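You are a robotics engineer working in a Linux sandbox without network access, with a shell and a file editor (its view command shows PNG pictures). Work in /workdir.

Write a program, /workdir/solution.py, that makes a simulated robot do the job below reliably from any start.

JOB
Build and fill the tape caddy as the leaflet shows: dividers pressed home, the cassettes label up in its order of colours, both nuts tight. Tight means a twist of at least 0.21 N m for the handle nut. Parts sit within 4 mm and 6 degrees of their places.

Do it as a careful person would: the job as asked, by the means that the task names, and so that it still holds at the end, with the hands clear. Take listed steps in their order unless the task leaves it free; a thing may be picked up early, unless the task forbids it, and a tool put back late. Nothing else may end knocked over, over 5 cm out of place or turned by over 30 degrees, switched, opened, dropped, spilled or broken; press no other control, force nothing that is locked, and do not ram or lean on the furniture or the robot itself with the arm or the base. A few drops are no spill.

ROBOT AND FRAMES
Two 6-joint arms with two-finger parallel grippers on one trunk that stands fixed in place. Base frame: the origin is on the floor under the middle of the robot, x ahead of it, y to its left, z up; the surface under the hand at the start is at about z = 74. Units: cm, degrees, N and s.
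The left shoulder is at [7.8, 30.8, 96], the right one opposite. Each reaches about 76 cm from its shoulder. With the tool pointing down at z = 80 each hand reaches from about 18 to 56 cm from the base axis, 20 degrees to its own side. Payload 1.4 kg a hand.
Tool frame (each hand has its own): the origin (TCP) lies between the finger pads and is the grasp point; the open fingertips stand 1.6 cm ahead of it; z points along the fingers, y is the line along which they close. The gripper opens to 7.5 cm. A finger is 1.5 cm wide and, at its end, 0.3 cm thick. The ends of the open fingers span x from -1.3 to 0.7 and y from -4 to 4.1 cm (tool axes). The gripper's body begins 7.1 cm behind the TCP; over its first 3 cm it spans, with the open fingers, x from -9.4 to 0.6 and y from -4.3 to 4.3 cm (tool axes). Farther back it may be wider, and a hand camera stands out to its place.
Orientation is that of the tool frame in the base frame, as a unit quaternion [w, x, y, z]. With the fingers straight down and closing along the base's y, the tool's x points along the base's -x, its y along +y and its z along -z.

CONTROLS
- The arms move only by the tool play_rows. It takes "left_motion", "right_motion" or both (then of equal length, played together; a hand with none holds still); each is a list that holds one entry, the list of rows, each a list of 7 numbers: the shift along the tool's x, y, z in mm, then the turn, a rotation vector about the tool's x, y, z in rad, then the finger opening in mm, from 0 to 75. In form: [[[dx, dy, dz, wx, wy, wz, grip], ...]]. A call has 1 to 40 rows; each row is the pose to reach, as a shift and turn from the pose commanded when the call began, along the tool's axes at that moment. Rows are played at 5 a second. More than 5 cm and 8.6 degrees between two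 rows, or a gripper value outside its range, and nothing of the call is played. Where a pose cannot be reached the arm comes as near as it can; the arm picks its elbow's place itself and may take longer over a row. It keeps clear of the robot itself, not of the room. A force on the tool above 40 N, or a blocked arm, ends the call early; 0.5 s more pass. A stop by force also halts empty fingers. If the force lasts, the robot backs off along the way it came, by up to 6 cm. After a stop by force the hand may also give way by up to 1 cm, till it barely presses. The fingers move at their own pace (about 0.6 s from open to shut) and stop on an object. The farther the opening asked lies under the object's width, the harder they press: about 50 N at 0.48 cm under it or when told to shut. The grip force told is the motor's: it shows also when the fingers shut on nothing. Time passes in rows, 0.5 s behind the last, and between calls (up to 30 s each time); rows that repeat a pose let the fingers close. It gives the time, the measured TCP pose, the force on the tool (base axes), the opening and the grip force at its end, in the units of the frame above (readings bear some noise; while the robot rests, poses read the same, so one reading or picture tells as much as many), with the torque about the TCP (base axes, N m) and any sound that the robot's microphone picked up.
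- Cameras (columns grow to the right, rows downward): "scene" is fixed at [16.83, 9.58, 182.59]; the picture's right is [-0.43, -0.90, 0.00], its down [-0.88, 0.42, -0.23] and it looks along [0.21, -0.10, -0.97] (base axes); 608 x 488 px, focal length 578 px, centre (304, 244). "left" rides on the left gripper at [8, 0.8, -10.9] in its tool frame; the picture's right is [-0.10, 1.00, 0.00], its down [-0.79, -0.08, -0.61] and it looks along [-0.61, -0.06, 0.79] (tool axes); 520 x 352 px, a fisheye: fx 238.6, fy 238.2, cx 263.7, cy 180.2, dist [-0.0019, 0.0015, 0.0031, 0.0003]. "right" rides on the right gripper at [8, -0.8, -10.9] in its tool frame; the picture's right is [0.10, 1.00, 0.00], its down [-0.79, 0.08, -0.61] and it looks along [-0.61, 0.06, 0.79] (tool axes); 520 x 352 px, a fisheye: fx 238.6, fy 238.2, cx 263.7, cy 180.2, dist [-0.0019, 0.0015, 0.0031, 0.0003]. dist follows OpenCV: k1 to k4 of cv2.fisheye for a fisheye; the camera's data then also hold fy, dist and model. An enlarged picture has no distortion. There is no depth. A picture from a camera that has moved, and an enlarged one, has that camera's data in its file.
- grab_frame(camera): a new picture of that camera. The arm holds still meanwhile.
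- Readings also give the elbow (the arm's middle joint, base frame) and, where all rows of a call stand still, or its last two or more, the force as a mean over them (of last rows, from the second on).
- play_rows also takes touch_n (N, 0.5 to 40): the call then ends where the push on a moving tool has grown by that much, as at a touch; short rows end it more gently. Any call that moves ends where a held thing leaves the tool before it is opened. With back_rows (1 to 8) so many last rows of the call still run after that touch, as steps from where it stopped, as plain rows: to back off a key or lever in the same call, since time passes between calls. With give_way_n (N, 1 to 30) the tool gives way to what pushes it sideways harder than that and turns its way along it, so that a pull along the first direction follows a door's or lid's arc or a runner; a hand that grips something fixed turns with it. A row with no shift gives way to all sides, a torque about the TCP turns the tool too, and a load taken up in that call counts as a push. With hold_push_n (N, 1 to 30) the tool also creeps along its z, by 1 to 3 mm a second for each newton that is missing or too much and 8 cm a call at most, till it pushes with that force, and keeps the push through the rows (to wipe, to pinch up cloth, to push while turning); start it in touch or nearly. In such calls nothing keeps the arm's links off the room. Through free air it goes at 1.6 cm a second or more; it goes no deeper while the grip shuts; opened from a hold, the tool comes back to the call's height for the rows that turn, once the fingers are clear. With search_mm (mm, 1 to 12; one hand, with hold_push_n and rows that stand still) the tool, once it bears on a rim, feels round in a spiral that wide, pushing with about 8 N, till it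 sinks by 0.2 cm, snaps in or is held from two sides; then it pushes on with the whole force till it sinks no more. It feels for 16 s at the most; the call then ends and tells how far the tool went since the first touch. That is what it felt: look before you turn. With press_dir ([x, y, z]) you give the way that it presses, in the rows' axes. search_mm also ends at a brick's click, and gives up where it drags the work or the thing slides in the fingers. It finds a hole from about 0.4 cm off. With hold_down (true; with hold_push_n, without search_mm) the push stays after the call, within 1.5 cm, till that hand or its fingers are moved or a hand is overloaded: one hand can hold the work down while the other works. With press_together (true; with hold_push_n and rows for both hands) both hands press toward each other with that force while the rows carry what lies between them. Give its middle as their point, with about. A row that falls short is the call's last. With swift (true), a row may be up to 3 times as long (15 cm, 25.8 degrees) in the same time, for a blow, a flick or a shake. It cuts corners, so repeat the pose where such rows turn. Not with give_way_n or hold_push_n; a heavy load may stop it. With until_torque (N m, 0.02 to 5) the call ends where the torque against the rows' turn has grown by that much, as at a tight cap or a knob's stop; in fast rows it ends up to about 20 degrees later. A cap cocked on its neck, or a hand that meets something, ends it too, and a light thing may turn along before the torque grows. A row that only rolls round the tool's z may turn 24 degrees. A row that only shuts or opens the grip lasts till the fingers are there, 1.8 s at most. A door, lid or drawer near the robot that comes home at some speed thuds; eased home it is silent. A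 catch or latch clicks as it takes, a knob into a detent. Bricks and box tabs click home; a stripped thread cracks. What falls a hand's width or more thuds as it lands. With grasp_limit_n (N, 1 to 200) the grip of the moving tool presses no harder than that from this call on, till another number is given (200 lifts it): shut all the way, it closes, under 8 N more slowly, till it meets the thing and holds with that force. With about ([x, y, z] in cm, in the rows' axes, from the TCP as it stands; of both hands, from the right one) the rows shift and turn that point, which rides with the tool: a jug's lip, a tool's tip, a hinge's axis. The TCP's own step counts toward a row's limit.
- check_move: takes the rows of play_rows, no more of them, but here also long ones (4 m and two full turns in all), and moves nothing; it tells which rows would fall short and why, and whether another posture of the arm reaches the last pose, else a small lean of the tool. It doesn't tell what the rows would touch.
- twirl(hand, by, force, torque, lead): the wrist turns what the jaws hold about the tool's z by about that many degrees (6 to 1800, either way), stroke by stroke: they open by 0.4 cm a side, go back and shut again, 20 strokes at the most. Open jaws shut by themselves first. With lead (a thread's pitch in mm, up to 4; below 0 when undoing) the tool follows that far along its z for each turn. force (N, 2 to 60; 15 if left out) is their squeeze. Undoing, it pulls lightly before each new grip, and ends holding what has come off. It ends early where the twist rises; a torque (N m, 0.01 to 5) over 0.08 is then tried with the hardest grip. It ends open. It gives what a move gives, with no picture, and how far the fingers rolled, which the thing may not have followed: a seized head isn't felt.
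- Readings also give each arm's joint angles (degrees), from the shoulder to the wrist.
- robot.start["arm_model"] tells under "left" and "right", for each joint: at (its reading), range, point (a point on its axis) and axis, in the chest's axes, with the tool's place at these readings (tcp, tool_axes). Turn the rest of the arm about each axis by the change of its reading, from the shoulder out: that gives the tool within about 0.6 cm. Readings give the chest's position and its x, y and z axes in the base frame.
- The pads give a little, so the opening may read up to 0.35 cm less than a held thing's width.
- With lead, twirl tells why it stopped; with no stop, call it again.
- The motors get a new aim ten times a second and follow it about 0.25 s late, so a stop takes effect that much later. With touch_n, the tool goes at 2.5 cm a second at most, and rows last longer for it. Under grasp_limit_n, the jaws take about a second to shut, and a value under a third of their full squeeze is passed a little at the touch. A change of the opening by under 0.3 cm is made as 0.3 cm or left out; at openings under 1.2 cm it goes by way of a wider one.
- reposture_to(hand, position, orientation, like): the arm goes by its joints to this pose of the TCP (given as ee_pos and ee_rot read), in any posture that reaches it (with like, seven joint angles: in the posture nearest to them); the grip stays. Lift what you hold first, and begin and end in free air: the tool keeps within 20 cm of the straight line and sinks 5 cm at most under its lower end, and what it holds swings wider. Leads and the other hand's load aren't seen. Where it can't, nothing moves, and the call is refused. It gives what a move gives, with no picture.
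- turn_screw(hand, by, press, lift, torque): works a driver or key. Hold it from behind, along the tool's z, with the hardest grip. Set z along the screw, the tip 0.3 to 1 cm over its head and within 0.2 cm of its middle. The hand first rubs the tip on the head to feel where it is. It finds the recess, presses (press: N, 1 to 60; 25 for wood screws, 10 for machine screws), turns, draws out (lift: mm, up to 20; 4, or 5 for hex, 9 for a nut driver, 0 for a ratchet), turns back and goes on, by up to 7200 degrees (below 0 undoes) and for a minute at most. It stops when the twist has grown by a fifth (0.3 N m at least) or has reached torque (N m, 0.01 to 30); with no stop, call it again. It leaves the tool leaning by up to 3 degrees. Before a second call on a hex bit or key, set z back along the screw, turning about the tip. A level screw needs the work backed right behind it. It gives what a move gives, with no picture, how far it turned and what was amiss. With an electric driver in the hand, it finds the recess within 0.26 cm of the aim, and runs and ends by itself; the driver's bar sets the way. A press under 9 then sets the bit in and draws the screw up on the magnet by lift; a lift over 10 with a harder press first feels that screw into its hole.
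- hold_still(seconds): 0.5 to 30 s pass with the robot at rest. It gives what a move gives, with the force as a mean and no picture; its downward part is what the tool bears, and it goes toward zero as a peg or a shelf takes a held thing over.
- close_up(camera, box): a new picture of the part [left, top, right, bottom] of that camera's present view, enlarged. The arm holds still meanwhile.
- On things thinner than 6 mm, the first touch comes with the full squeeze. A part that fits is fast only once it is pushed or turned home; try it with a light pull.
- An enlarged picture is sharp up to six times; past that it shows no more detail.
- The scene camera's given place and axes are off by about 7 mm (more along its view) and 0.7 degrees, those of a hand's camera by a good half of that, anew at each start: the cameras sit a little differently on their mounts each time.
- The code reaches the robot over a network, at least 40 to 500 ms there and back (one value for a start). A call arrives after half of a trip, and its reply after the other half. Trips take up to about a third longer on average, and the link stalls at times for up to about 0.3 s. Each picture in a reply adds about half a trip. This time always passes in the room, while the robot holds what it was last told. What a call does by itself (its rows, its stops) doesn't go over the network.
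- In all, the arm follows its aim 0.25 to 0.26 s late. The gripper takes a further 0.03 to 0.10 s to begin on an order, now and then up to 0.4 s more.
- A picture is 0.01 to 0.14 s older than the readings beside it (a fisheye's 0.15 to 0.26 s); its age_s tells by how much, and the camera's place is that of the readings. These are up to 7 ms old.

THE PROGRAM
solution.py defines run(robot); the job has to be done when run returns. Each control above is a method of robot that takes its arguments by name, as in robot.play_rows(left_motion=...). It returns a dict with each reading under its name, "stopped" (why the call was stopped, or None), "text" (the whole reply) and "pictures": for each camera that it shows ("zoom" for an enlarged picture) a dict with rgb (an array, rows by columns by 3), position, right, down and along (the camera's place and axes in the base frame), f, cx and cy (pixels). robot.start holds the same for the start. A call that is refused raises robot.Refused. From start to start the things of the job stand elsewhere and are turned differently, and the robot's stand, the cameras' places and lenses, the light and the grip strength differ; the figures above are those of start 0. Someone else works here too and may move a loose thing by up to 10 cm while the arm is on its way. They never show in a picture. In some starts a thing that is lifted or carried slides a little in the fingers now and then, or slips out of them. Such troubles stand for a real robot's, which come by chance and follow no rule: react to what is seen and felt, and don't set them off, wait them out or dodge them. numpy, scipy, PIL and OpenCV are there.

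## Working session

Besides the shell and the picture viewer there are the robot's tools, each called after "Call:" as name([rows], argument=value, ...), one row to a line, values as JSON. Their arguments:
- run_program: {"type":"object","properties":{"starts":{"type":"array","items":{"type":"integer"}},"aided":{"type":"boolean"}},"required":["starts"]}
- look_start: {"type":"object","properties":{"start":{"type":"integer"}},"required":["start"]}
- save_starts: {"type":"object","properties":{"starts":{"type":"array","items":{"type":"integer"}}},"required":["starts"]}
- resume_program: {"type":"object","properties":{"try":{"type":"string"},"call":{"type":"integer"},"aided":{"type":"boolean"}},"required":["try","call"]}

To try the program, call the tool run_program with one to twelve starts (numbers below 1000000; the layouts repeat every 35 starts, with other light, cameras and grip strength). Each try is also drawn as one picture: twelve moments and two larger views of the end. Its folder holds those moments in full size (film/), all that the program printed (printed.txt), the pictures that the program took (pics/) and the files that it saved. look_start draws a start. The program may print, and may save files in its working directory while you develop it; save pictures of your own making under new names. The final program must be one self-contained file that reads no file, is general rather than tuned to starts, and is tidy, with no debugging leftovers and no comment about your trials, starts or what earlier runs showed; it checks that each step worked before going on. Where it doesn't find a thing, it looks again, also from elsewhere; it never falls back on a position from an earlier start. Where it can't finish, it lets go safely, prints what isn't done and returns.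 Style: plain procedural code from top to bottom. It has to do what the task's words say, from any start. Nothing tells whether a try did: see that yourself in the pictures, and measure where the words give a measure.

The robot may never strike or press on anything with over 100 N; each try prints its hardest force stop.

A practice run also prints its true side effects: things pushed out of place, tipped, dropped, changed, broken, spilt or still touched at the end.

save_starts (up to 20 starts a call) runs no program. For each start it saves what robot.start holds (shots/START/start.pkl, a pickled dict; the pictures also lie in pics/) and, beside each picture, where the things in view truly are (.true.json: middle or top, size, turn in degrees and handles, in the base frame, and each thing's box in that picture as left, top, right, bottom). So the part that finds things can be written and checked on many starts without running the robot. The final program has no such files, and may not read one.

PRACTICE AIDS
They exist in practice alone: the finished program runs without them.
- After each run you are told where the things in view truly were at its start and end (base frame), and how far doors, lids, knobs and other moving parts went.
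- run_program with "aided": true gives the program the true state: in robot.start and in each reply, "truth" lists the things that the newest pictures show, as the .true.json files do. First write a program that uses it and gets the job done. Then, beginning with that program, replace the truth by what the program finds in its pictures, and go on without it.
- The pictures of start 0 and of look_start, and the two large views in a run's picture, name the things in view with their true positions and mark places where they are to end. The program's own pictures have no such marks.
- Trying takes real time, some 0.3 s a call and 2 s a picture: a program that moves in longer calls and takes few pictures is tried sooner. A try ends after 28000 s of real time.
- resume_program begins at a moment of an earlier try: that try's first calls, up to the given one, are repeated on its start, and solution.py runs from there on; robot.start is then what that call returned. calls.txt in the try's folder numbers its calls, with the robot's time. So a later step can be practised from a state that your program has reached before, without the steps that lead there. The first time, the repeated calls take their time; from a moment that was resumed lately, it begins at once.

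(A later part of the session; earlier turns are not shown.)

```bash
cd /workdir && cat src/shapes.py src/parts.py src/track.py
```

```text
# ---------------------------------------------------------------- solids, and how a camera sees them

PAINT = dict(table=(110, 165, 160), pale=(232, 198, 132), brown=(150, 102, 76), brass=(228, 175, 42),
             white=(235, 232, 222), hole=(45, 35, 25), tray=(200, 198, 185), cap=(70, 110, 215),
             green=(55, 145, 65), red=(205, 45, 40), blue=(55, 100, 200), yellow=(240, 205, 45),
             purple=(110, 55, 160), orange=(240, 125, 45), black=(52, 54, 54))


def box(centre, size, paint, bevel=0.0, edges=True):
    half = np.array(size, float) / 2
    return dict(kind="box", T=shift(centre), half=half, paint=paint, bevel=bevel, edges=edges,
                normals=np.vstack([np.eye(3), -np.eye(3)]), offsets=np.tile(half, 2), reach=np.linalg.norm(half))


def cone(foot, radii, height, paint, turn=(0, 0, 0), edges="sides top foot"):
    """A cylinder or a cone's stump that stands on foot, along z turned by turn."""
    a = np.arange(16) * np.pi / 8
    r0, r1 = np.broadcast_to(radii, 2)
    slope = np.arctan2(r0 - r1, height)
    normals = np.vstack([np.column_stack([np.cos(a) * np.cos(slope), np.sin(a) * np.cos(slope),
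                                          np.full(16, np.sin(slope))]), UP, -UP])
    R = rot(turn)
    return dict(kind="cone", T=pose(R, foot + R[:, 2] * height / 2), radii=(r0, r1), paint=paint, edges=edges,
                half=np.array([max(r0, r1), max(r0, r1), height / 2]), normals=normals,
                offsets=np.r_[np.full(16, (r0 + r1) / 2 * np.cos(slope)), height / 2, height / 2],
                reach=np.hypot(max(r0, r1), height / 2))


def hole(centre, radius):
    """The dark mouth of a hole in a top or bottom face."""
    return cone(centre, radius, 0.004, "hole", (np.pi * (centre[2] < 0), 0, 0), "top")


def hull(points, grow):
    points = np.array(points, float)
    middle = points.mean(0)
    planes = np.unique(np.round(ConvexHull(points - middle).equations, 5), axis=0)
    return dict(kind="hull", T=shift(middle), paint="robot", edges=False, normals=planes[:, :3],
                offsets=grow - planes[:, 3], reach=np.linalg.norm(points - middle, axis=1).max() + 2 * grow)


def spread_out(shape, T):
    return [(T @ s["T"], s) for s in shape]


def cast(origin, directions, solids):
    """For each ray: the distance to the first solid, its index (-1 for none) and the normal there."""
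    n = len(directions)
    depth, index, normal = np.full(n, np.inf), np.full(n, -1), np.zeros((n, 3))
    for k, (T, s) in enumerate(solids):
        to = T[:3, 3] - origin
        across = np.sum(to * to, -1) - np.sum(to * directions, 1) ** 2
        near = np.flatnonzero(across < s["reach"] ** 2)
        if len(near) == 0:
            continue
        normals = s["normals"] @ T[:3, :3].T
        rate = directions[near] @ normals.T + 1e-12
        t = (s["offsets"] + (to[near] if to.ndim == 2 else to) @ normals.T) / rate
        entries = np.where(rate < 0, t, -np.inf)
        face = entries.argmax(1)
        enter = entries[np.arange(len(near)), face]
        hit = (enter < np.where(rate > 0, t, np.inf).min(1)) & (enter > 0) & (enter < depth[near])
        depth[near[hit]], index[near[hit]], normal[near[hit]] = enter[hit], k, normals[face[hit]]
    return depth, index, normal


def outline(s, eye, spacing):
    """The edges of a solid as seen from eye: a list of (points, tangents) in the solid's frame."""
    found, half = [], s["half"]

    def line(a, b):
        length = np.linalg.norm(b - a)
        n = int(np.clip(length / spacing, 1, 30) + 0.99)
        found.append((a + np.outer((np.arange(n) + 0.5) / n, b - a), np.tile((b - a) / length, (n, 1))))

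    if s["kind"] == "box":
        for i in range(3):
            j, k = (i + 1) % 3, (i + 2) % 3
            for sj, sk in ((1, 1), (1, -1), (-1, 1), (-1, -1)):
                seen = int(sj * eye[j] > half[j]) + int(sk * eye[k] > half[k])
                if seen == 0 or half[i] < 0.15:
                    continue
                mid, out, along = np.zeros(3), np.zeros(3), np.eye(3)[i]
                mid[j], mid[k], out[j], out[k] = sj * (half[j] - s["bevel"]), sk * (half[k] - s["bevel"]), sj, sk
                if seen == 1:
                    out[j], out[k] = mid[k] - eye[k], eye[j] - mid[j]
                    out *= np.sign(out[j] * sj + out[k] * sk)
                mid += s["bevel"] * unit(out)
                end = along * (half[i] - min(0.15, half[i] / 3))
                line(mid - end, mid + end)
        return found
    r0, r1 = s["radii"]
    facing = np.arctan2(eye[1], eye[0])
    spread = np.arccos(np.clip((r0 + (r1 - r0) * (eye[2] + half[2]) / (2 * half[2]))
                               / (np.hypot(eye[0], eye[1]) + 1e-9), -1, 1))
    if "sides" in s["edges"] and 0.05 < spread < 3.1:
        for a in (facing - spread, facing + spread):
            c = np.array([np.cos(a), np.sin(a), 0])
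            line(c * r0 - half[2] * UP, c * r1 + half[2] * UP)
    for name, r, z in (("top", r1, half[2]), ("foot", r0, -half[2])):
        span = np.pi if np.sign(z) * (eye[2] - z) > 0 else spread
        if name in s["edges"] and (span == np.pi or half[2] > 0.01):
            n = int(np.clip(2 * span * r / spacing, 8 * span / np.pi, 24) + 0.5)
            a = facing + span * ((np.arange(n) + 0.5) / max(n, 1) * 2 - 1)
            found.append((np.column_stack([r * np.cos(a), r * np.sin(a), np.full(n, z)]),
                          np.column_stack([-np.sin(a), np.cos(a), np.zeros(n)])))
    return found


# ---------------------------------------------------------------- the parts and the robot as solids

PLATE, MIDDLE, PITCH, ROD, ROD_TOP, DOWEL, DOWEL_TOP, RECESS = 2.0, -2.4, 3.35, 12.025, 15.4, 1.9, 3.1, 13.7
COLOURS = ("green", "red", "blue", "yellow", "purple", "orange", "black")
SIZE = dict(divider=(1.4, 6.0, 3.8), upright=(2.0, 5.6, 10.5), cassette=(1.7, 10.9, 6.9), handle=(27.0, 2.6, 1.6),
            nut=(2.9, 2.9, 2.0), bottle=(3.0, 3.0, 7.4), rack=(23.7, 12.4, 2.4), leaflet=(0.2, 41.7, 29.8))
RACK_SLOTS = [np.array([3.3 * (k - 3), 0, 2.85]) for k in range(7)]
PANEL = np.array([-0.11, -10.0, -10.3])


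def base_shape():
    shape = [box([0, 0, PLATE / 2], [33.2, 13.2, PLATE], "brown", 0.02), hole([RECESS, 0, PLATE], 1.62)]
    shape += [box([MIDDLE, s * 6.1, PLATE + 0.45], [22.0, 1.0, 0.9], "brown", 0.2) for s in (-1, 1)]
    rods = [MIDDLE - ROD, MIDDLE + ROD]
    shape += [cone([x, 0, PLATE], 0.38, ROD_TOP - PLATE - 0.1, "steel", edges="sides") for x in rods]
    shape += [cone([x, 0, ROD_TOP - 0.1], (0.38, 0.3), 0.1, "steel", edges="top") for x in rods]
    for x in rods + [MIDDLE + PITCH * (k - 2.5) for k in range(6)]:
        for y in (-DOWEL, DOWEL):
            shape += [cone([x, y, PLATE], 0.3, 0.9, "pale", edges="sides"),
                      cone([x, y, PLATE + 0.9], (0.3, 0.18), 0.2, "pale", edges="top")]
    return shape


def part_shape(kind, colour=None):
    """A part's solids about its middle; the base has its origin on the table."""
    if kind == "base":
        return base_shape()
    if kind == "divider":
        return [box([0, 0, 0], SIZE[kind], "pale", 0.08)]
    if kind == "upright":
        return [box([0, 0, 0], SIZE[kind], "brown", 0.05), hole([0, 0, 5.25], 0.47), hole([0, 0, -5.25], 0.47)]
    if kind == "handle":
        return [box([0, 0, 0], SIZE[kind], "pale", 0.08)] + [
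            hole([x, 0, z], 0.49) for x in (-ROD, ROD) for z in (-0.8, 0.8)]
    if kind == "cassette":
        return [box([0, 0, 0], SIZE[kind], colour, 0.1), box([0, 0, 3.45], [1.14, 6.25, 0.02], "white"),
                box([0, 0, 0.3], [1.72, 9.0, 4.4], "sticker", edges=False)]
    if kind == "nut":
        return [cone([0, 0, -0.5], 1.48, 1.0, "brass"), cone([0, 0, -1.0], 0.9, 0.5, "brass", edges="sides foot"),
                hole([0, 0, 0.5], 0.43)]
    if kind == "bottle":
        return [cone([0, 0, -3.7], 1.51, 5.25, "white", edges="sides foot"),
                cone([0, 0, 1.55], (1.51, 0.9), 0.75, "white", edges=""), cone([0, 0, 2.33], 0.88, 1.37, "cap")]
    if kind == "leaflet":
        return [box([0, 0, 0], SIZE[kind], "white"), box(PANEL, [0.02, 17.2, 6.85], "brown")]
    return [box([0, 0, 0], SIZE[kind], "tray", 0.05)] + [
        dict(s, T=shift(slot) @ s["T"]) for slot in RACK_SLOTS for s in part_shape("cassette", "mixed")]


def part_blocks(kind):
    """The boxes (pose, half sizes) that stand for a part when paths are checked."""
    if kind == "leaflet":
        return [(shift([1.5, 0, 0]), np.array([2.2, 21.8, 15.8]))]
    if kind != "base":
        return [(np.eye(4), np.array(SIZE[kind]) / 2)]
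    boxes = [([0, 0, 1.0], [16.6, 6.6, 1.0])]
    for s in (-1, 1):
        boxes += [([MIDDLE, s * 6.1, 2.45], [11.0, 0.5, 0.45]), ([MIDDLE, s * DOWEL, 2.55], [ROD + 0.3, 0.3, 0.55]),
                  ([MIDDLE + s * ROD, 0, ROD_TOP / 2], [0.45, 0.45, ROD_TOP / 2])]
    return [(shift(centre), np.array(half)) for centre, half in boxes]


@lru_cache(None)
def part_balls(kind):
    """Points on a part's edges and faces, as balls with no radius."""
    half = np.array(SIZE[kind]) / 2
    grid = np.stack(np.meshgrid(*[np.linspace(-h, h, int(h / 0.55) + 2) for h in half]), -1).reshape(-1, 3)
    grid = grid[np.sum(np.isclose(np.abs(grid), half), 1) >= 2]
    if kind in ("nut", "bottle"):
        grid[:, :2] = unit(grid[:, :2]) * half[0]
    return np.column_stack([grid, np.zeros(len(grid))])


def add_thing(name, kind, T, cov, colour=None, parent=None):
    THING[name] = dict(kind=kind, colour=colour, shape=part_shape(kind, colour), blocks=part_blocks(kind))
    set_block(name, T, cov, parent)


FINGER = [(1.6, -0.6, 0.3), (0.9, -1.2, 0.45), (0.2, -1.85, 0.55), (-0.5, -2.4, 0.65), (-1.2, -3.0, 0.78),
          (-2.4, -4.1, 1.3), (-3.6, -5.5, 1.85), (-4.4, -7.2, 2.2), (-4.9, -9.4, 2.5), (-6.7, -9.4, 2.5)]


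@lru_cache(64)
def hand_shape(gap, grow=0.15):
    solids = []
    for s in (-1, 1):
        for part in (FINGER[:5], FINGER[4:7], FINGER[6:]):
            solids.append(hull([(x, s * (gap / 2 + t), z) for z, back, thick in part
                                for x in (back, 0.65) for t in (0, thick)], grow))
    solids.append(hull([(x, y, z) for x in (-9.5, 1.0) for y in (-6.3, 6.3) for z in (-6.0, -8.6)], grow))
    solids.append(hull([(x, y, z) for x in (-7.5, -1.3) for y in (-3.2, 3.2) for z in (-8.6, -20)], grow))
    return solids


@lru_cache(64)
def hand_balls(hand, gap):
    """The gripper as balls (x, y, z, radius) in the tool frame, with more margin far from the fingertips."""
    balls = []
    for z, back, thick in FINGER:
        for x in np.linspace(back, 0.6, int((0.6 - back) / 1.2) + 2):
            balls += [(x, s * (gap / 2 + t), z, np.clip(-0.05 * (z + 1), 0, 0.25)) for s in (-1, 1) for t in (0, thick)]
    balls += [(x, y, -7.7, 1.35) for x in np.linspace(-8.5, -0.3, 6) for y in np.linspace(-3.4, 3.4, 5)]
    balls += [(-4.4, 0, z, 3.4) for z in (-10.3, -12.3, -14.3)] + [(-8.2, 0, -9.6, 2.0)]
    side = 0.85 if hand == "left" else -0.85
    balls += [(x, side, -12.1, 1.0) for x in np.linspace(-1, 7, 7)] + [(8.6, side, -11.8, 1.75)]
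    return np.array(balls)


def arm_balls(hand, q):
    """The wrist, forearm and upper arm as balls, for joint readings of any leading shape."""
    a = ARM[hand]
    q = q + VALUE[hand + " zero"]
    az, pitch = q[..., 0] * a["side"], q[..., 1] + q[..., 2] + q[..., 3]

    def ray(angle):
        return np.stack([np.sin(angle) * np.cos(az), np.sin(angle) * np.sin(az), np.cos(angle)], -1)

    shoulder = [a["foot"][0], a["foot"][1], a["height"]] + a["out"] * ray(az * 0 + np.pi / 2)
    elbow = shoulder + a["upper"] * ray(q[..., 1])
    fourth = elbow + a["fore"] * ray(q[..., 1] + q[..., 2] - a["bend"])
    wrist = fourth + a["drop"] * ray(pitch)
    points = [wrist, wrist + 5.0 * ray(pitch - np.pi / 2), fourth]
    points += [fourth + (elbow - fourth) * k for k in (0.25, 0.5, 0.75, 1.0)]
    points += [elbow + (shoulder - elbow) * k for k in (0.33, 0.66, 1.0)]
    radii = np.array([3.8, 3.8, 4.6, 3.8, 3.8, 4.2, 5.5, 4.0, 4.0, 5.0])
    points = apply(foot_error(hand), np.stack(points, -2))
    return np.concatenate([points, np.broadcast_to(radii[:, None], points.shape[:-1] + (1,))], -1)


@lru_cache(16)
def lump(radius):
    return hull(radius * unit(np.array(np.meshgrid(*[[-1, 0, 1]] * 3)).reshape(3, -1).T), 0.0)


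def arm_solids(hand, with_camera=True):
    T = where(hand)
    solids = spread_out(hand_shape(round(ARM[hand]["gap"], 1)), T)
    if with_camera:
        solids += [(T @ shift([x, 0, -12]), lump(r)) for x, r in ((1.5, 1.6), (4.5, 1.6), (8.5, 2.6))]
    return solids + [(shift(b[:3]), lump(round(b[3] + 1.2, 1))) for b in arm_balls(hand, ARM[hand]["joints"])]


# ---------------------------------------------------------------- matching a model's edges to a picture

def expected_colour(solids, index, normal, directions, up):
    """Log colours of what rays meet; rays that meet no solid and point down meet the table."""
    paints = np.array([PAINT.get(s["paint"], (np.nan,) * 3) for _, s in solids] + [PAINT["table"]], float)[index]
    paints[(index < 0) & (directions @ up > -0.2)] = np.nan
    shade = np.where(index < 0, 1.0, np.clip(normal @ up, -0.3, 1))[:, None]
    return np.log(paints * (np.array([0.52, 0.58, 0.6]) * (1 - shade) + shade) + 8)


def edge_samples(pic, T, shape, others, step=14.0):
    """The visible edge points of a body at T in the camera's frame, with the colour step to expect at each."""
    own = spread_out(shape, T)
    P, tangent, edge = [np.zeros((0, 3))], [np.zeros((0, 3))], [np.zeros(0, int)]
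    for Ts, s in own:
        if s["edges"]:
            for p, t in outline(s, inv(Ts)[:3, 3], step * np.linalg.norm(Ts[:3, 3]) / pic["f"]):
                P.append(apply(Ts, p))
                tangent.append(t @ Ts[:3, :3].T)
                edge.append(np.full(len(p), len(edge)))
    P, tangent, edge = np.vstack(P), np.vstack(tangent), np.concatenate(edge)
    uv = project(pic, P)
    along = unit(project(pic, P + 0.01 * tangent) - uv)
    keep = (P[:, 2] > 2) & in_view(pic, uv, 3)
    P, uv, along, edge = P[keep], uv[keep], along[keep], edge[keep]
    across = along[:, ::-1] * [1, -1]
    solids, n, dist = own + others, len(P), np.linalg.norm(P, axis=1)
    side = across * (1.2 + 0.04 * pic["f"] / dist)[:, None]
    directions = rays(pic, np.vstack([uv + side, uv - side, uv]))
    depth, index, normal = cast(np.zeros(3), directions, solids)
    robot = np.array([s["paint"] == "robot" for _, s in solids] + [False])[index] & (depth < np.tile(dist, 3) + 1.5)
    colour = expected_colour(solids, index, normal, directions, pic["up"])
    mine = (index >= 0) & (index < len(own))
    a, b = slice(0, n), slice(n, 2 * n)
    keep = (depth[2 * n:] > dist - 0.3 - 2 * dist / pic["f"]) & (mine[a] | mine[b]) & ~robot[a] & ~robot[b]
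    change = colour[a] - colour[b]
    change += 1.5 * (change - change.mean(1, keepdims=True))
    size = np.linalg.norm(change, axis=1)
    keep &= ~((size < 0.05) & (np.sum(normal[a] * normal[b], 1) > 0.9))
    known = size > 0.25
    change = np.where(known[:, None], change / (size[:, None] + 1e-9), 0.0)
    return dict(X=apply(inv(T), P[keep]), across=across[keep], change=change[keep], known=known[keep],
                edge=edge[keep], dist=dist[keep])


def pixel_rates(pic, T, X):
    """Pixels of body points and how they move with the body's six degrees of freedom."""
    uv = project(pic, apply(T, X))
    return uv, np.stack([(project(pic, apply(moved(T, d), X)) - uv) / 1e-4 for d in np.eye(6) * 1e-4], -1)


def step_strength(step, m):
    """How strongly relative colour steps (samples, places, rgb) look like the expected ones."""
    step = 2.5 * step - 0.5 * (step[..., :1] + step[..., 1:2] + step[..., 2:])
    signed = np.einsum("nkc,nc->nk", step, m["change"].astype(np.float32))
    return np.where(m["known"][:, None], signed, 0.7 * np.sqrt(np.einsum("nkc,nkc->nk", step, step)))


def coarse_match(pic, T, cov, sample):
    """Search the poses that cov allows for the one whose edges fit best, from blurred to sharp."""
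    root, rng = np.linalg.cholesky(cov + 1e-12 * np.eye(6)), np.random.default_rng(0)
    T0, centre, width = T, np.zeros(6), 1.15 * np.eye(6)
    for _ in range(9):
        T = moved(T0, root @ centre)
        m = sample(T, 22.0)
        if len(m["X"]) < 4:
            return T
        some = rng.permutation(len(m["X"]))[:130]
        m = {k: v[some] for k, v in m.items()}
        uv, J = pixel_rates(pic, T, m["X"])
        draws = rng.standard_normal((600, 6)) @ width.T
        draws[0] = 0
        slide = (J @ root).astype(np.float32) @ draws.T.astype(np.float32)
        scatter = np.median(np.linalg.norm(slide[:, :, :60], axis=1))
        if scatter < 2.2:
            return T
        sigma = 2.0 ** np.clip(np.round(np.log2(scatter / 4)), 0, 3)
        at, side = uv[:, None] + slide.transpose(0, 2, 1), 1.3 * sigma * m["across"][:, None]
        a, b = pick_pixels(smooth(pic, sigma), at + side), pick_pixels(smooth(pic, sigma), at - side)
        score = 60 * np.tanh(step_strength(2 * (a - b) / (a + b + 16), m) / 0.45).mean(0)
        best = draws[np.argsort(0.5 * np.sum((centre + draws) ** 2, 1) - score)[:14]]
        lead = 0.6 * best[0] + 0.4 * best[:4].mean(0)
        centre = centre + lead
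        width = np.linalg.cholesky(0.55 * (best - lead).T @ (best - lead) / len(best) + 0.15 * width @ width.T)
    return moved(T0, root @ centre)


def edge_offsets(pic, T, m, reach):
    """How far across each edge sample the picture's edge lies, and how much it is to be trusted."""
    uv, J = pixel_rates(pic, T, m["X"])
    t = np.arange(-reach - 1.5, reach + 1.6, 0.5)
    along = m["across"][:, ::-1] * [-1, 1]
    at = uv[:, None] + t[:, None] * m["across"][:, None]
    profile = sum(pick_pixels(smooth(pic, 0.8), at + k * along[:, None]) for k in (-1.5, 0, 1.5)) / 3
    strength = step_strength((profile[:, 4:] - profile[:, :-4]) / (profile.mean(1, keepdims=True) + 12), m)
    t, left, mid, right = t[3:-3], strength[:, :-2], strength[:, 1:-1], strength[:, 2:]
    peak = (mid >= left) & (mid > right) & (mid > 0.035)
    k = np.argmax(np.where(peak, np.sqrt(np.abs(mid)) * np.exp(-0.5 * (t / (0.7 * reach)) ** 2), 0), 1)
    i = np.arange(len(uv))
    bend = left[i, k] - 2 * mid[i, k] + right[i, k] - 1e-9
    found = t[k] + 0.25 * np.clip((left[i, k] - right[i, k]) / bend, -1, 1)
    trust = np.where(peak[i, k], np.clip(mid[i, k] / 0.15, 0, 1), 0.0)
    return found, trust, np.einsum("nc,ncd->nd", m["across"], J)


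def match(pic, T0, cov, sample):
    """Fit a body's pose in the camera's frame. Gives the pose, its covariance, the share of edges found and
    their number. sample(T, step) gives the body's edge points."""
    T = coarse_match(pic, T0, cov, sample)
    prior = np.linalg.inv(cov + 1e-12 * np.eye(6))
    for reach in (7.0, 4.5, 3.0):
        m = sample(T, 12.0)
        if len(m["X"]) < 4:
            return T0, cov, 0.0, 0
        found, trust, J = edge_offsets(pic, T, m, reach)
        noise = np.hypot(0.35, 0.015 * pic["f"] / m["dist"])
        weight = trust / np.maximum(np.bincount(m["edge"])[m["edge"]] / 3, 1) / noise ** 2
        d = np.zeros(6)
        for scale in (0.5, 0.35, 0.25, 0.2, 0.2):
            w = weight / (1 + ((found - J @ d) / np.maximum(scale * reach, 1.3 * noise)) ** 2) ** 2
            info = prior + J.T @ (J * w[:, None])
            d = np.linalg.solve(info, J.T @ (w * found) - prior @ offset(T0, T))
        T = moved(T, d)
    return T, np.linalg.inv(info), np.mean((np.abs(found - J @ d) < 0.6 + 1.8 * noise) & (trust > 0.3)), len(found)
```

```bash
cd /workdir && cat src/look.py src/find.py
```

```text
# ---------------------------------------------------------------- looking

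def log(*words):
    pass


def keep(*words):
    pass


def dump(*words):
    pass


def checkpoint(*words):
    pass


def adopt(pic, camera):
    """Tie a new picture to the filter; a hand camera's place tells that arm's joint readings."""
    if camera in HANDS:
        note_joints(camera, inverse(camera, camera_pose(pic) @ inv(ARM[camera]["mount"]))[0])
    return dict(pic, camera=camera)


def surroundings(pic, without=()):
    """All known solids near a picture's field of view, in the camera's frame."""
    view = inv(where(pic["camera"] + " camera"))
    pic["up"] = view[:3, 2]
    solids = [pair for hand in HANDS for pair in arm_solids(hand, hand != pic["camera"])]
    for name, thing in THING.items():
        if name not in without:
            solids += spread_out(thing["shape"], where(name))
    h, w = pic["rgb"].shape[:2]
    corners = rays(pic, np.array([[0, 0], [w, 0], [0, h], [w, h]], float))
    axis = unit(corners.mean(0))
    opening = np.arccos((corners @ axis).min())
    near = []
    for T, s in solids:
        T = view @ T
        dist = np.linalg.norm(T[:3, 3])
        if dist < s["reach"] or np.arccos(T[:3, 3] @ axis / dist) < opening + np.arcsin(s["reach"] / dist) + 0.1:
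            near.append((T, s))
    return near


def picture_noise(name, T):
    """What one picture cannot tell about a thing's pose: mostly its distance, and more so for a small thing."""
    size = 2 * THING[name]["shape"][0]["reach"]
    sight = inv(T)[:3, 3]
    cov = variances(0.008, 0.03 + 1.2 / size)
    cov[:3, :3] += np.outer(sight, sight) * (0.015 / size) ** 2
    return cov


def riders(name):
    return [n for n in THING if PARENT[n] == name]


def fit_thing(pic, name, extra=None):
    """Match a thing in a picture near where the filter expects it, without yet believing the result.
    With extra uncertainty, what rides on the thing is matched along with it."""
    T0, H, cov = relative(pic["camera"] + " camera", name)
    cov, family = cov + picture_noise(name, T0), [] if extra is None else riders(name)
    before, others = cov if extra is None else cov + extra, surroundings(pic, [name] + family)
    shape = THING[name]["shape"] + [dict(s, T=T) for n in family for T, s in spread_out(THING[n]["shape"], VALUE[n])]
    T, after, share, count = match(pic, T0, before, lambda T, step: edge_samples(pic, T, shape, others, step))
    change = offset(T0, T)
    return dict(H=H, before=before, after=after, change=change, share=share, count=count, extra=extra,
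                surprise=change @ np.linalg.solve(cov, change))


def believe(fit):
    update_filter(fit["H"], fit["before"], fit["change"], fit["after"])


def corners_of(name):
    thing = THING[name]
    signs = np.array(np.meshgrid([-1, 1], [-1, 1], [-1, 1])).reshape(3, -1).T
    return apply(where(name), np.vstack([apply(T, signs * half) for T, half in thing["blocks"]]))


def snapshot(camera, points=None, border=8):
    """A new picture: the camera's whole view, or an enlarged one of the part that holds the points."""
    robot = LINK["robot"]
    if points is not None:
        lens = ARM[camera]["lens"] if camera in HANDS else ROOM["lens"]
        h, w = lens["rgb"].shape[:2]
        P = apply(inv(where(camera + " camera")), points)
        uv = project(lens, P[P[:, 2] > 1])
        if len(uv):
            low, high = np.clip(uv.min(0) - border, 0, [w, h]), np.clip(uv.max(0) + border, 0, [w, h])
            middle, half = (low + high) / 2, np.maximum((high - low) / 2, w / 13)
            frame_box = np.clip(np.r_[middle - half, middle + half], 0, [w, h, w, h]).astype(int)
            if (high - low).min() > 4 and half.max() < (150 if camera in HANDS else 280):
                return adopt(robot.close_up(camera=camera, box=frame_box.tolist())["pictures"]["zoom"], camera)
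    return adopt(robot.grab_frame(camera=camera)["pictures"][camera], camera)


FINGER_OUTER = [(0.6, y, z) for y, z in ((4.18, 0.6), (4.29, 0), (4.43, -0.8), (4.69, -1.6), (5.11, -2.6), (5.94, -4.6))]
FINGER_INNER = [(x, 3.75, z) for x, z in ((-4.33, -3.8), (-3.72, -3), (-3.07, -2), (-2.44, -1), (-1.85, 0))]
FINGER_TIP = [(0.6, 3.86, 1.54), (0.6, 3.88, 1.54)]


def calibrate_mount(hand, pics):
    """Find where the camera sits from the open fingers' outline in the mean of several pictures."""
    pic = {key: pics[0][key] for key in ("f", "fy", "cx", "cy", "dist")}
    pic["rgb"] = np.mean([p["rgb"] for p in pics], 0)
    X, tangent, edge = [], [], []
    for s in (-1, 1):
        for chain in (FINGER_OUTER, FINGER_INNER, FINGER_TIP):
            for a, b in zip(np.array(chain) * [1, s, 1], np.array(chain[1:]) * [1, s, 1]):
                X += [a + (b - a) * k for k in (0.17, 0.5, 0.83)]
                tangent += [s * unit(b - a)] * 3
                edge += [len(edge)] * 3

    def sample(T, step):
        P = apply(T, X)
        along = unit(project(pic, apply(T, np.array(X) + 0.01 * np.array(tangent))) - project(pic, P))
        return dict(X=np.array(X), across=along[:, ::-1] * [1, -1], change=np.full((len(X), 3), 3 ** -0.5),
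                    known=np.ones(len(X), bool), edge=np.array(edge), dist=np.linalg.norm(P, axis=1))

    T0, H, cov = relative(hand + " camera", hand)
    cov = cov + variances(0.04, 0.6)
    T, after, share, _ = match(pic, T0, cov, sample)
    log("mount", hand, share, T[:3, 3], T0[:3, 3])
    if share > 0.6:
        update_filter(H, cov, offset(T0, T), after)
    return share > 0.6


def share_seen(hand, C, points, hidden=()):
    """The share of the points that the hand's camera would see from the pose C."""
    mount, held = VALUE[hand + " camera"], ARM[hand]["held"]
    own = spread_out(hand_shape(round(ARM[hand]["grip"] / 10 if held is None else ARM[hand]["gap"], 1)), inv(mount))
    own += spread_out(THING[held]["shape"][:1], inv(mount) @ VALUE[held]) if held else []
    solids = arm_solids(other(hand)) + [pair for name, thing in THING.items() if name not in (*hidden, held)
                                        for pair in spread_out(thing["shape"][:1], where(name))]
    P = apply(inv(C), points)
    seen = in_view(ARM[hand]["lens"], project(ARM[hand]["lens"], P), 12) & (cast(0 * UP, unit(P), own)[1] < 0)
    return np.mean(seen & (cast(C[:3, 3], unit(points - C[:3, 3]), solids)[0] > np.linalg.norm(P, axis=1) - 0.4))


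def find_view(hand, points, distances, liking=None, hidden=(), slopes=(28, 85)):
    """A posture from which the hand's camera sees the points well, or None. liking(sight) adds a cost."""
    rng, n = RANDOM, 5000
    target = (points.min(0) + points.max(0)) / 2
    az, slope = rng.uniform(0, 2 * np.pi, n), rng.uniform(*slopes, n) * DEG
    sight = -np.column_stack([np.cos(slope) * np.cos(az), np.cos(slope) * np.sin(az), np.sin(slope)])
    right = unit(np.cross(sight, rng.standard_normal((n, 3))))
    aim = Rotation.from_rotvec(np.column_stack([rng.uniform(-24, -8, n), rng.uniform(-10, 10, n), np.zeros(n)]) * DEG)
    C = pose(np.stack([right, np.cross(sight, right), sight], -1) @ aim.as_matrix(),
             target - sight * rng.uniform(*distances, (n, 1)))
    q, room = solve(hand, C @ inv(VALUE[hand + " camera"]))
    cost = travel(ARM[hand]["joints"], q) / 60 + (liking(sight) if liking else 0) + 0.1 * np.maximum(12 - room, 0)
    order = np.flatnonzero(room > 4)
    order = order[np.argsort(cost[order])][:400]
    order = order[posture_gap(hand, q[order], obstacles()) > 2.5] if len(order) else order
    best = (np.inf, None)
    for k in order[:50]:
        if cost[k] > best[0]:
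            break
        seen = share_seen(hand, C[k], points, hidden)
        if cost[k] + 6 * (1 - seen) < best[0] and seen > 0.3:
            best = (cost[k] + 6 * (1 - seen), q[k])
    return best[1]


def read_holes(pic, name):
    """Find which face of a divider or an upright has the dowel holes, and make that its bottom.
    A clearer view overrules an earlier one."""
    T = relative(pic["camera"] + " camera", name)[0]
    solids, top = surroundings(pic, [name]), SIZE[THING[name]["kind"]][2] / 2
    for side in (-1, 1):
        spots = np.array([[(dx, y + dy, side * top) for dx in (-0.1, 0, 0.1) for dy in (-0.1, 0, 0.1)]
                          for y in (-DOWEL, DOWEL, -1.0, 1.0, -2.55, 2.55)])
        P = apply(T, spots)
        dist, uv = np.linalg.norm(P, axis=-1), project(pic, P)
        facing = -side * unit(P[0, 4]) @ T[:3, 2]
        seen = in_view(pic, uv[:, 4], 4) & (cast(0 * UP, unit(P[:, 4]), solids)[0] > dist[:, 4] - 0.3)
        if facing < 0.5 or facing * pic["f"] / dist.mean() < 10:
            continue
        light = pick_pixels(smooth(pic, 0.8), uv).sum(-1).mean(-1)
        ratios = [2 * light[k] / (light[k + 2] + light[k + 4]) for k in (0, 1) if seen[k::2].all()]
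        clarity = facing * len(ratios) * (1.5 if ratios and max(ratios) < 0.75 else 1)
        log("holes", name, side, facing, np.array(ratios), THING[name].get("oriented"))
        if clarity > THING[name].get("oriented", 0.7) and (max(ratios) < 0.75 or min(ratios) > 0.92):
            if (max(ratios) < 0.75) == (side > 0):
                turn_block(name, pose(rot([np.pi, 0, 0]), 0 * UP))
            THING[name]["oriented"] = min(clarity, 1.4)


def slack(name, cm, degrees):
    """The covariance, in its own axes, with which a thing may have slid in the fingers or on the table."""
    if PARENT[name] not in HANDS:
        return level_cov(where(name), cm, degrees)
    A = adjoint(inv(VALUE[name]))
    return A @ variances([cm, 0.02 * cm, cm], [0.1 * degrees, degrees, 0.1 * degrees]) @ A.T


def vanished(pic, name):
    """Whether the bare table shows where a thing should be."""
    P = apply(relative(pic["camera"] + " camera", name)[0], skin(THING[name]["kind"])[0])
    P = P + 0.25 * (P.mean(0) - P)
    uv, depth = project(pic, P), cast(0 * UP, unit(P), surroundings(pic, [name]))[0]
    seen = (P[:, 2] > 2) & in_view(pic, uv, 4) & (depth > np.linalg.norm(P, axis=1))
    return seen.mean() > 0.4 and np.mean(likeness(pick_pixels(tones(pic), uv[seen]), "table") > 0.5) > 0.4


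def track(pic, name):
    """Update a thing from a picture, searching wider if it isn't quite where it was expected.
    Gives True if it was found, False if it is not there and None if the picture can't tell."""
    fit, good = fit_thing(pic, name), 0.68 if name in ("base", "rack") else 0.78
    if fit["count"] < 12:
        return False if vanished(pic, name) else None
    for cm, degrees in ((0.4, 4), (1.3, 12)):
        strained = fit["surprise"] > 30 and fit["extra"] is None
        if (fit["share"] < good or strained) and PARENT[name] != "base":
            wider = fit_thing(pic, name, slack(name, cm, degrees))
            gain = (wider["share"] - 0.3) * wider["count"] - (fit["share"] - 0.3) * fit["count"]
            if wider["share"] > 0.6 and wider["count"] > 15 and gain > (-1 if strained else 5 + 0.1 * fit["count"]):
                fit = wider
    log("track", pic["camera"], name, "share", fit["share"], fit["count"], "surprise", fit["surprise"],
        fit["change"] * [1, 1, 1, 57, 57, 57], "" if fit["extra"] is None else "WIDE")
    if fit["share"] < 0.5:
        return False if fit["count"] > 25 and fit["share"] < 0.4 or vanished(pic, name) else None
    if fit["extra"] is not None:
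        loosen(name, fit["extra"])
    believe(fit)
    return True


def look(camera, names, points=None, border=10, neighbours=False, holes=False):
    """Take a picture of the things and update them, and if asked all others in it. Gives track's verdicts."""
    pic = snapshot(camera, np.vstack([corners_of(name) for name in names]) if points is None else points, border)
    dump(pic, names)
    verdicts = {name: track(pic, name) for name in names}
    view = inv(where(camera + " camera"))
    for name in [n for n in THING if neighbours and n not in names and n != "leaflet"]:
        P = apply(view, where(name)[:3, 3])
        if P[2] > 3 and np.linalg.norm(P) < 42 and in_view(pic, project(pic, P), 5):
            verdicts[name] = track(pic, name)
    for name in verdicts:
        if holes and verdicts[name] and THING[name]["kind"] in ("divider", "upright") and PARENT[name] != "base":
            read_holes(pic, name)
    keep(pic, list(verdicts))
    return verdicts


# ---------------------------------------------------------------- finding things

# Colours against the table's own: log(red / green), log(blue / green) and log(green), each with its spread.
TONE = dict(table=((0, 0, -0.15), (0.09, 0.075, 0.75)), pale=((0.45, -0.28, 0.18), (0.09, 0.13, 0.36)),
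            brown=((0.53, -0.16, -0.5), (0.14, 0.13, 0.42)), shade=((0.47, -0.28, -0.75), (0.2, 0.2, 0.85)),
            brass=((0.55, -1.05, -0.1), (0.25, 0.55, 0.8)), white=((0.28, 0.0, 0.3), (0.09, 0.1, 0.55)),
            cap=((-0.1, 0.5, -0.5), (0.25, 0.22, 0.8)), green=((-0.27, -0.5, 0.0), (0.22, 0.22, 0.7)),
            red=((1.25, -0.1, -0.7), (0.4, 0.2, 0.8)), blue=((-0.1, 0.5, -0.25), (0.22, 0.2, 0.7)),
            yellow=((0.37, -1.0, 0.35), (0.12, 0.5, 0.6)), purple=((0.58, 0.58, -0.5), (0.22, 0.25, 0.7)),
            orange=((0.77, -0.68, 0.0), (0.18, 0.3, 0.6)), black=((0.28, 0.0, -0.8), (0.13, 0.13, 0.5)))
LOOKS = dict(base=("brown", "shade"), divider=("pale", "shade"), handle=("pale", "shade"), upright=("brown", "shade"),
             nut=("brass", "brass"), bottle=("cap", "white"), leaflet=("white", "white"))


def pixel_grid(pic, step):
    h, w = pic["rgb"].shape[:2]
    return np.stack(np.meshgrid(np.arange(0.0, w, step), np.arange(0.0, h, step)), -1)


def on_plane(pic, uv, z):
    """Where the rays of pixels meet the level plane at height z; far away for those that never do."""
    C = where(pic["camera"] + " camera")
    d = rays(pic, uv) @ C[:3, :3].T
    return C[:3, 3] + d * ((z - C[2, 3]) / np.minimum(d[..., 2], -1e-3))[..., None]


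def tones(pic):
    """The picture's colours against the table's, which takes out the camera's brightness and colour cast."""
    if "tones" not in pic:
        rgb, P = smooth(pic, 0.8)[::4, ::4], on_plane(pic, pixel_grid(pic, 4), TABLE)
        r, g, b = np.moveaxis(rgb, -1, 0)
        table = (np.abs(P[..., 0] - 52) < 30) & (np.abs(P[..., 1]) < 55) & (g > 1.15 * r) & (b > r) & (g > 50)
        if table.mean() > 0.12 or pic["camera"] + " tint" not in ROOM:
            ROOM[pic["camera"] + " tint"] = np.median(rgb[table], 0) if table.any() else np.array(PAINT["table"])
        L = np.log((smooth(pic, 0.8) + 6) / (ROOM[pic["camera"] + " tint"] + 6)).astype(np.float32)
        pic["tones"] = np.stack([L[..., 0] - L[..., 1], L[..., 2] - L[..., 1], L[..., 1]], -1)
    return pic["tones"]


def likeness(tone, paint):
    """From 1 for the paint's own colour down to 0."""
    centre, spread = np.array(TONE[paint], np.float32)
    return 1 / (1 + np.sum(((tone - centre) / spread) ** 2, -1) ** 3 / 3)


def map_table(pic):
    """Widen the known outline of the table by what this picture shows of it."""
    bare = (likeness(tones(pic), "table") > 0.6) & (tones(pic)[..., 2] > -0.5)
    bare = cv2.morphologyEx(bare.astype(np.uint8), cv2.MORPH_OPEN, np.ones((7, 7)))[::3, ::3] > 0
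    P = on_plane(pic, pixel_grid(pic, 3)[bare], TABLE)[:, :2]
    P = np.vstack([P[(np.abs(P[:, 0] - 62) < 48) & (np.abs(P[:, 1]) < 80)], ROOM.get("outline", np.zeros((0, 2)))])
    if len(P) > 20:
        outer = ConvexHull(P)
        ROOM["outline"], ROOM["sides"] = P[outer.vertices], outer.equations


def table_margin(P):
    """How far inside the table's outline points lie."""
    return -(P[..., :2] @ ROOM["sides"][:, :2].T + ROOM["sides"][:, 2]).max(-1)


def evidence(pic, kind, colour):
    """Two maps, for a thing's top and its sides: up to 1 where a pixel not yet explained has their colour,
    down to -1 on the bare table."""
    tone, grid, solids = tones(pic), pixel_grid(pic, 4), surroundings(pic)
    index = cast(0 * UP, rays(pic, grid).reshape(-1, 3), solids)[1].reshape(grid.shape[:2])
    wood = np.array([s["paint"] == "brown" and s["reach"] > 15 for _, s in solids] + [False])[index]
    off = ~in_view(pic, grid, -2) | (kind != "leaflet") & (table_margin(on_plane(pic, grid, TABLE + 1)) < -2)

    def enlarge(mask):
        return cv2.resize(mask.astype(np.uint8), tone.shape[1::-1], interpolation=cv2.INTER_NEAREST) > 0

    known = cv2.dilate(((index >= 0) | off).astype(np.uint8), np.ones((2, 2)))
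    bare = likeness(tone, "table")
    if kind in LOOKS:
        top, side = (likeness(tone, paint) for paint in LOOKS[kind])
    else:
        top = np.max([likeness(tone, paint) for paint in (COLOURS[:6] if kind == "rack" else [colour])], 0)
        top = side = np.maximum(top, 0.45 * (1 - bare) * (1 - likeness(tone, "pale")) * (1 - likeness(tone, "brown")))
    maps = [np.where(enlarge(known), 0, 1.2 * like - 0.2 - 0.8 * bare) for like in (top, np.maximum(side, 0.8 * top))]
    if kind not in ("upright", "base", "leaflet", "rack"):
        maps[0] = np.where(enlarge(cv2.erode(wood.astype(np.uint8), np.ones((3, 3)))), 1.3 * top - 0.3, maps[0])
    return np.pad(np.stack(maps, -1), ((1, 1), (1, 1), (0, 0))).astype(np.float32)


@lru_cache(None)
def skin(kind):
    """Points on a thing's surface, each with its normal times the area it stands for."""
    solids = dict(bottle=part_shape("bottle")[::2], rack=part_shape("rack")[:1] + [
        box(RACK_SLOTS[3], [21.5, 10.9, 6.9], "mixed")]).get(kind, part_shape(kind, "mixed")[:1])
    points, normals = [], []
    for s in solids:
        half = s["half"]
        cell = np.sqrt(half @ np.roll(half, 1) * 8 / 150)
        for i in range(3):
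            counts = np.where(np.arange(3) == i, 1, np.clip(np.round(2 * half / cell), 2, 26)).astype(int)
            P = np.stack(np.meshgrid(*[(np.arange(n) + 0.5) / n * 2 - 1 for n in counts]), -1).reshape(-1, 3)
            for sign in (-1, 1):
                P[:, i] = sign
                Q, N = P.copy(), np.tile(sign * np.eye(3)[i] * 4 * half.prod() / half[i] / len(P), (len(P), 1))
                if s["kind"] == "cone":
                    Q[:, :2] = unit(P[:, :2]) * np.abs(P[:, :2]).max(1, keepdims=True)
                    N = 0.8 * (N if i == 2 else Q * [1, 1, 0] * np.linalg.norm(N[0]))
                points.append(apply(s["T"], Q * half))
                normals.append(N)
    return np.vstack(points), np.vstack(normals)


def stances(kind):
    """The ways a thing may be found resting on the table, one for each that looks different."""
    if kind == "base":
        return [shift(TABLE * UP)]
    if kind == "leaflet":
        return [pose(rot([0, 30 * DEG, 0]), (TABLE + 13.15) * UP)]
    turns = dict(divider=[(0, 90, 0), (0, 0, 0), (90, 0, 0)], upright=[(0, 0, 0), (0, 90, 0), (90, 0, 0)],
                 cassette=[(0, 90, 0), (0, 0, 0), (90, 0, 0)], handle=[(0, 0, 0), (90, 0, 0)],
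                 bottle=[(0, 0, 0), (90, 0, 0)]).get(kind, [(0, 0, 0)])
    turns = [rot(np.radians(turn)) for turn in turns]
    return [pose(R, UP * (TABLE + np.abs(R[2]) @ SIZE[kind] / 2)) for R in turns]


def explained(pic, maps, kind, stance, spots):
    """For poses (x, y, yaw): the area of the picture that a thing would explain there, and all that it covers."""
    points, normals = skin(kind)
    upper = normals @ stance[2, :3] > -1e-6
    points, normals = points[upper], normals[upper]
    top = points[:, 2] > 2.3 if kind == "bottle" else unit(normals) @ stance[2, :3] > 0.45
    T = inv(where(pic["camera"] + " camera")) @ shift(spots * [1, 1, 0]) @ spin(spots[:, 2]) @ stance
    turn = np.swapaxes(T[:, :3, :3], 1, 2)
    P = points @ turn + T[:, None, :3, 3]
    area = np.maximum(-np.sum(unit(P) * (normals @ turn), -1), 0)
    values = pick_pixels(maps, project(pic, P) + 1)
    return np.sum(area * np.where(top, values[..., 0], values[..., 1]), 1), area.sum(1)


def guesses(pic, kind, colour=None, near=None, reach=np.inf, count=3):
    """The poses at which a thing of this kind best explains what is unexplained in a picture, best first."""
    maps, rng, found = evidence(pic, kind, colour), np.random.default_rng(0), []
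    seeds = np.argwhere(cv2.blur(maps[1:-1, 1:-1, 0], (3, 3)) > 0.55)[:, ::-1].astype(float)
    size = np.abs(skin(kind)[0]).max()
    for stance in stances(kind):
        top = apply(stance, skin(kind)[0])[:, 2].max() if kind != "leaflet" else stance[2, 3]
        P = on_plane(pic, seeds, top)
        P = P[(table_margin(P) > 0) & (np.linalg.norm(P[:, :2] - (0 if near is None else near[:2]), axis=1) < reach)]
        if len(P) < 4:
            continue
        P = P[np.unique(np.round(P[:, :2] / min(size / 4, 2.0)), axis=0, return_index=True)[1]]
        spots = np.column_stack([P[rng.integers(len(P), size=min(60 * len(P), 2400)), :2], np.zeros(min(60 * len(P), 2400))])
        spots[:, 2] = rng.uniform(-1, 1, len(spots)) * (0.8 if kind == "leaflet" else np.pi)
        score = explained(pic, maps, kind, stance, spots)[0]
        for _ in range(count + 1):
            if score.max() <= 0:
                break
            best = spots[np.argmax(score)]
            score[np.linalg.norm(spots[:, :2] - best[:2], axis=1) < 0.8 * size] = 0
            for width in (1, 0.7, 0.5, 0.35, 0.25, 0.15, 0.1):
                tries = best + width * rng.standard_normal((70, 3)) * [0.25 * size ** 0.8, 0.25 * size ** 0.8, 0.5 / size ** 0.4]
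                tries[0] = best
                gain, area = explained(pic, maps, kind, stance, tries)
                best = tries[np.argsort(-gain)[:3]].mean(0) if width < 0.3 else tries[np.argmax(gain)]
            if gain.max() > 0.3 * area[np.argmax(gain)] and table_margin(best) > 1:
                found.append((gain.max(), gain.max() / area[np.argmax(gain)], shift(best * [1, 1, 0]) @ spin(best[2]) @ stance))
    found.sort(key=lambda guess: -guess[0])
    log("guesses", kind, [(round(float(g), 1), round(float(q), 2), T[:3, 3].round(1).tolist()) for g, q, T in found[:4]])
    return [T for _, _, T in found]


def suppose(pic, name, kind, T, colour=None):
    """Enter a thing at a pose that was guessed from a picture."""
    add_thing(name, kind, T, level_cov(T, 8.0, 25, 1.0 if kind == "leaflet" else 0.03), colour)
    camera, size = pic["camera"] + " camera", THING[name]["shape"][0]["reach"]
    sight = unit(relative(name, camera)[0][:3, 3])
    noise = variances(0.15 + 0.05 * size, 2 + 12 / size)
    noise[:3, :3] += 9.0 * np.outer(sight, sight)
    tie(name, camera, noise)


def find_in(pic, name, kind, colour=None, near=None, reach=np.inf):
    """Look for a thing in a picture and check each guess in an enlarged one. Tells whether it was found."""
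    tried = []
    THING.pop(name, None)
    for T in guesses(pic, kind, colour, near, reach):
        if len(tried) == 3 or any(np.linalg.norm(T[:2, 3] - p) < 2.5 for p in tried):
            continue
        tried.append(T[:2, 3])
        suppose(pic, name, kind, T, colour)
        corners, size = corners_of(name), THING.pop(name)["shape"][0]["reach"]
        close = snapshot(pic["camera"], corners, 10)
        options = [G for G in guesses(close, kind, colour, T[:3, 3], size + 2, 0)][:2]
        options += [G @ spin(np.pi) for G in options if kind == "base"]
        marks = []
        for G in options:
            suppose(close, name, kind, G, colour)
            fit = fit_thing(close, name)
            marks.append(fit["share"] * min(fit["count"] / 25, 1) - 0.1 * (len(marks) > 0 and kind != "base"))
        log("marks", name, np.array(marks))
        if marks and max(marks) > (0.45 if kind in ("base", "rack", "leaflet") else 0.6):
            suppose(close, name, kind, options[np.argmax(marks)], colour)
            believe(fit_thing(close, name))
            if kind in ("divider", "upright"):
                read_holes(close, name)
            return True
        THING.pop(name, None)
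    return False
```

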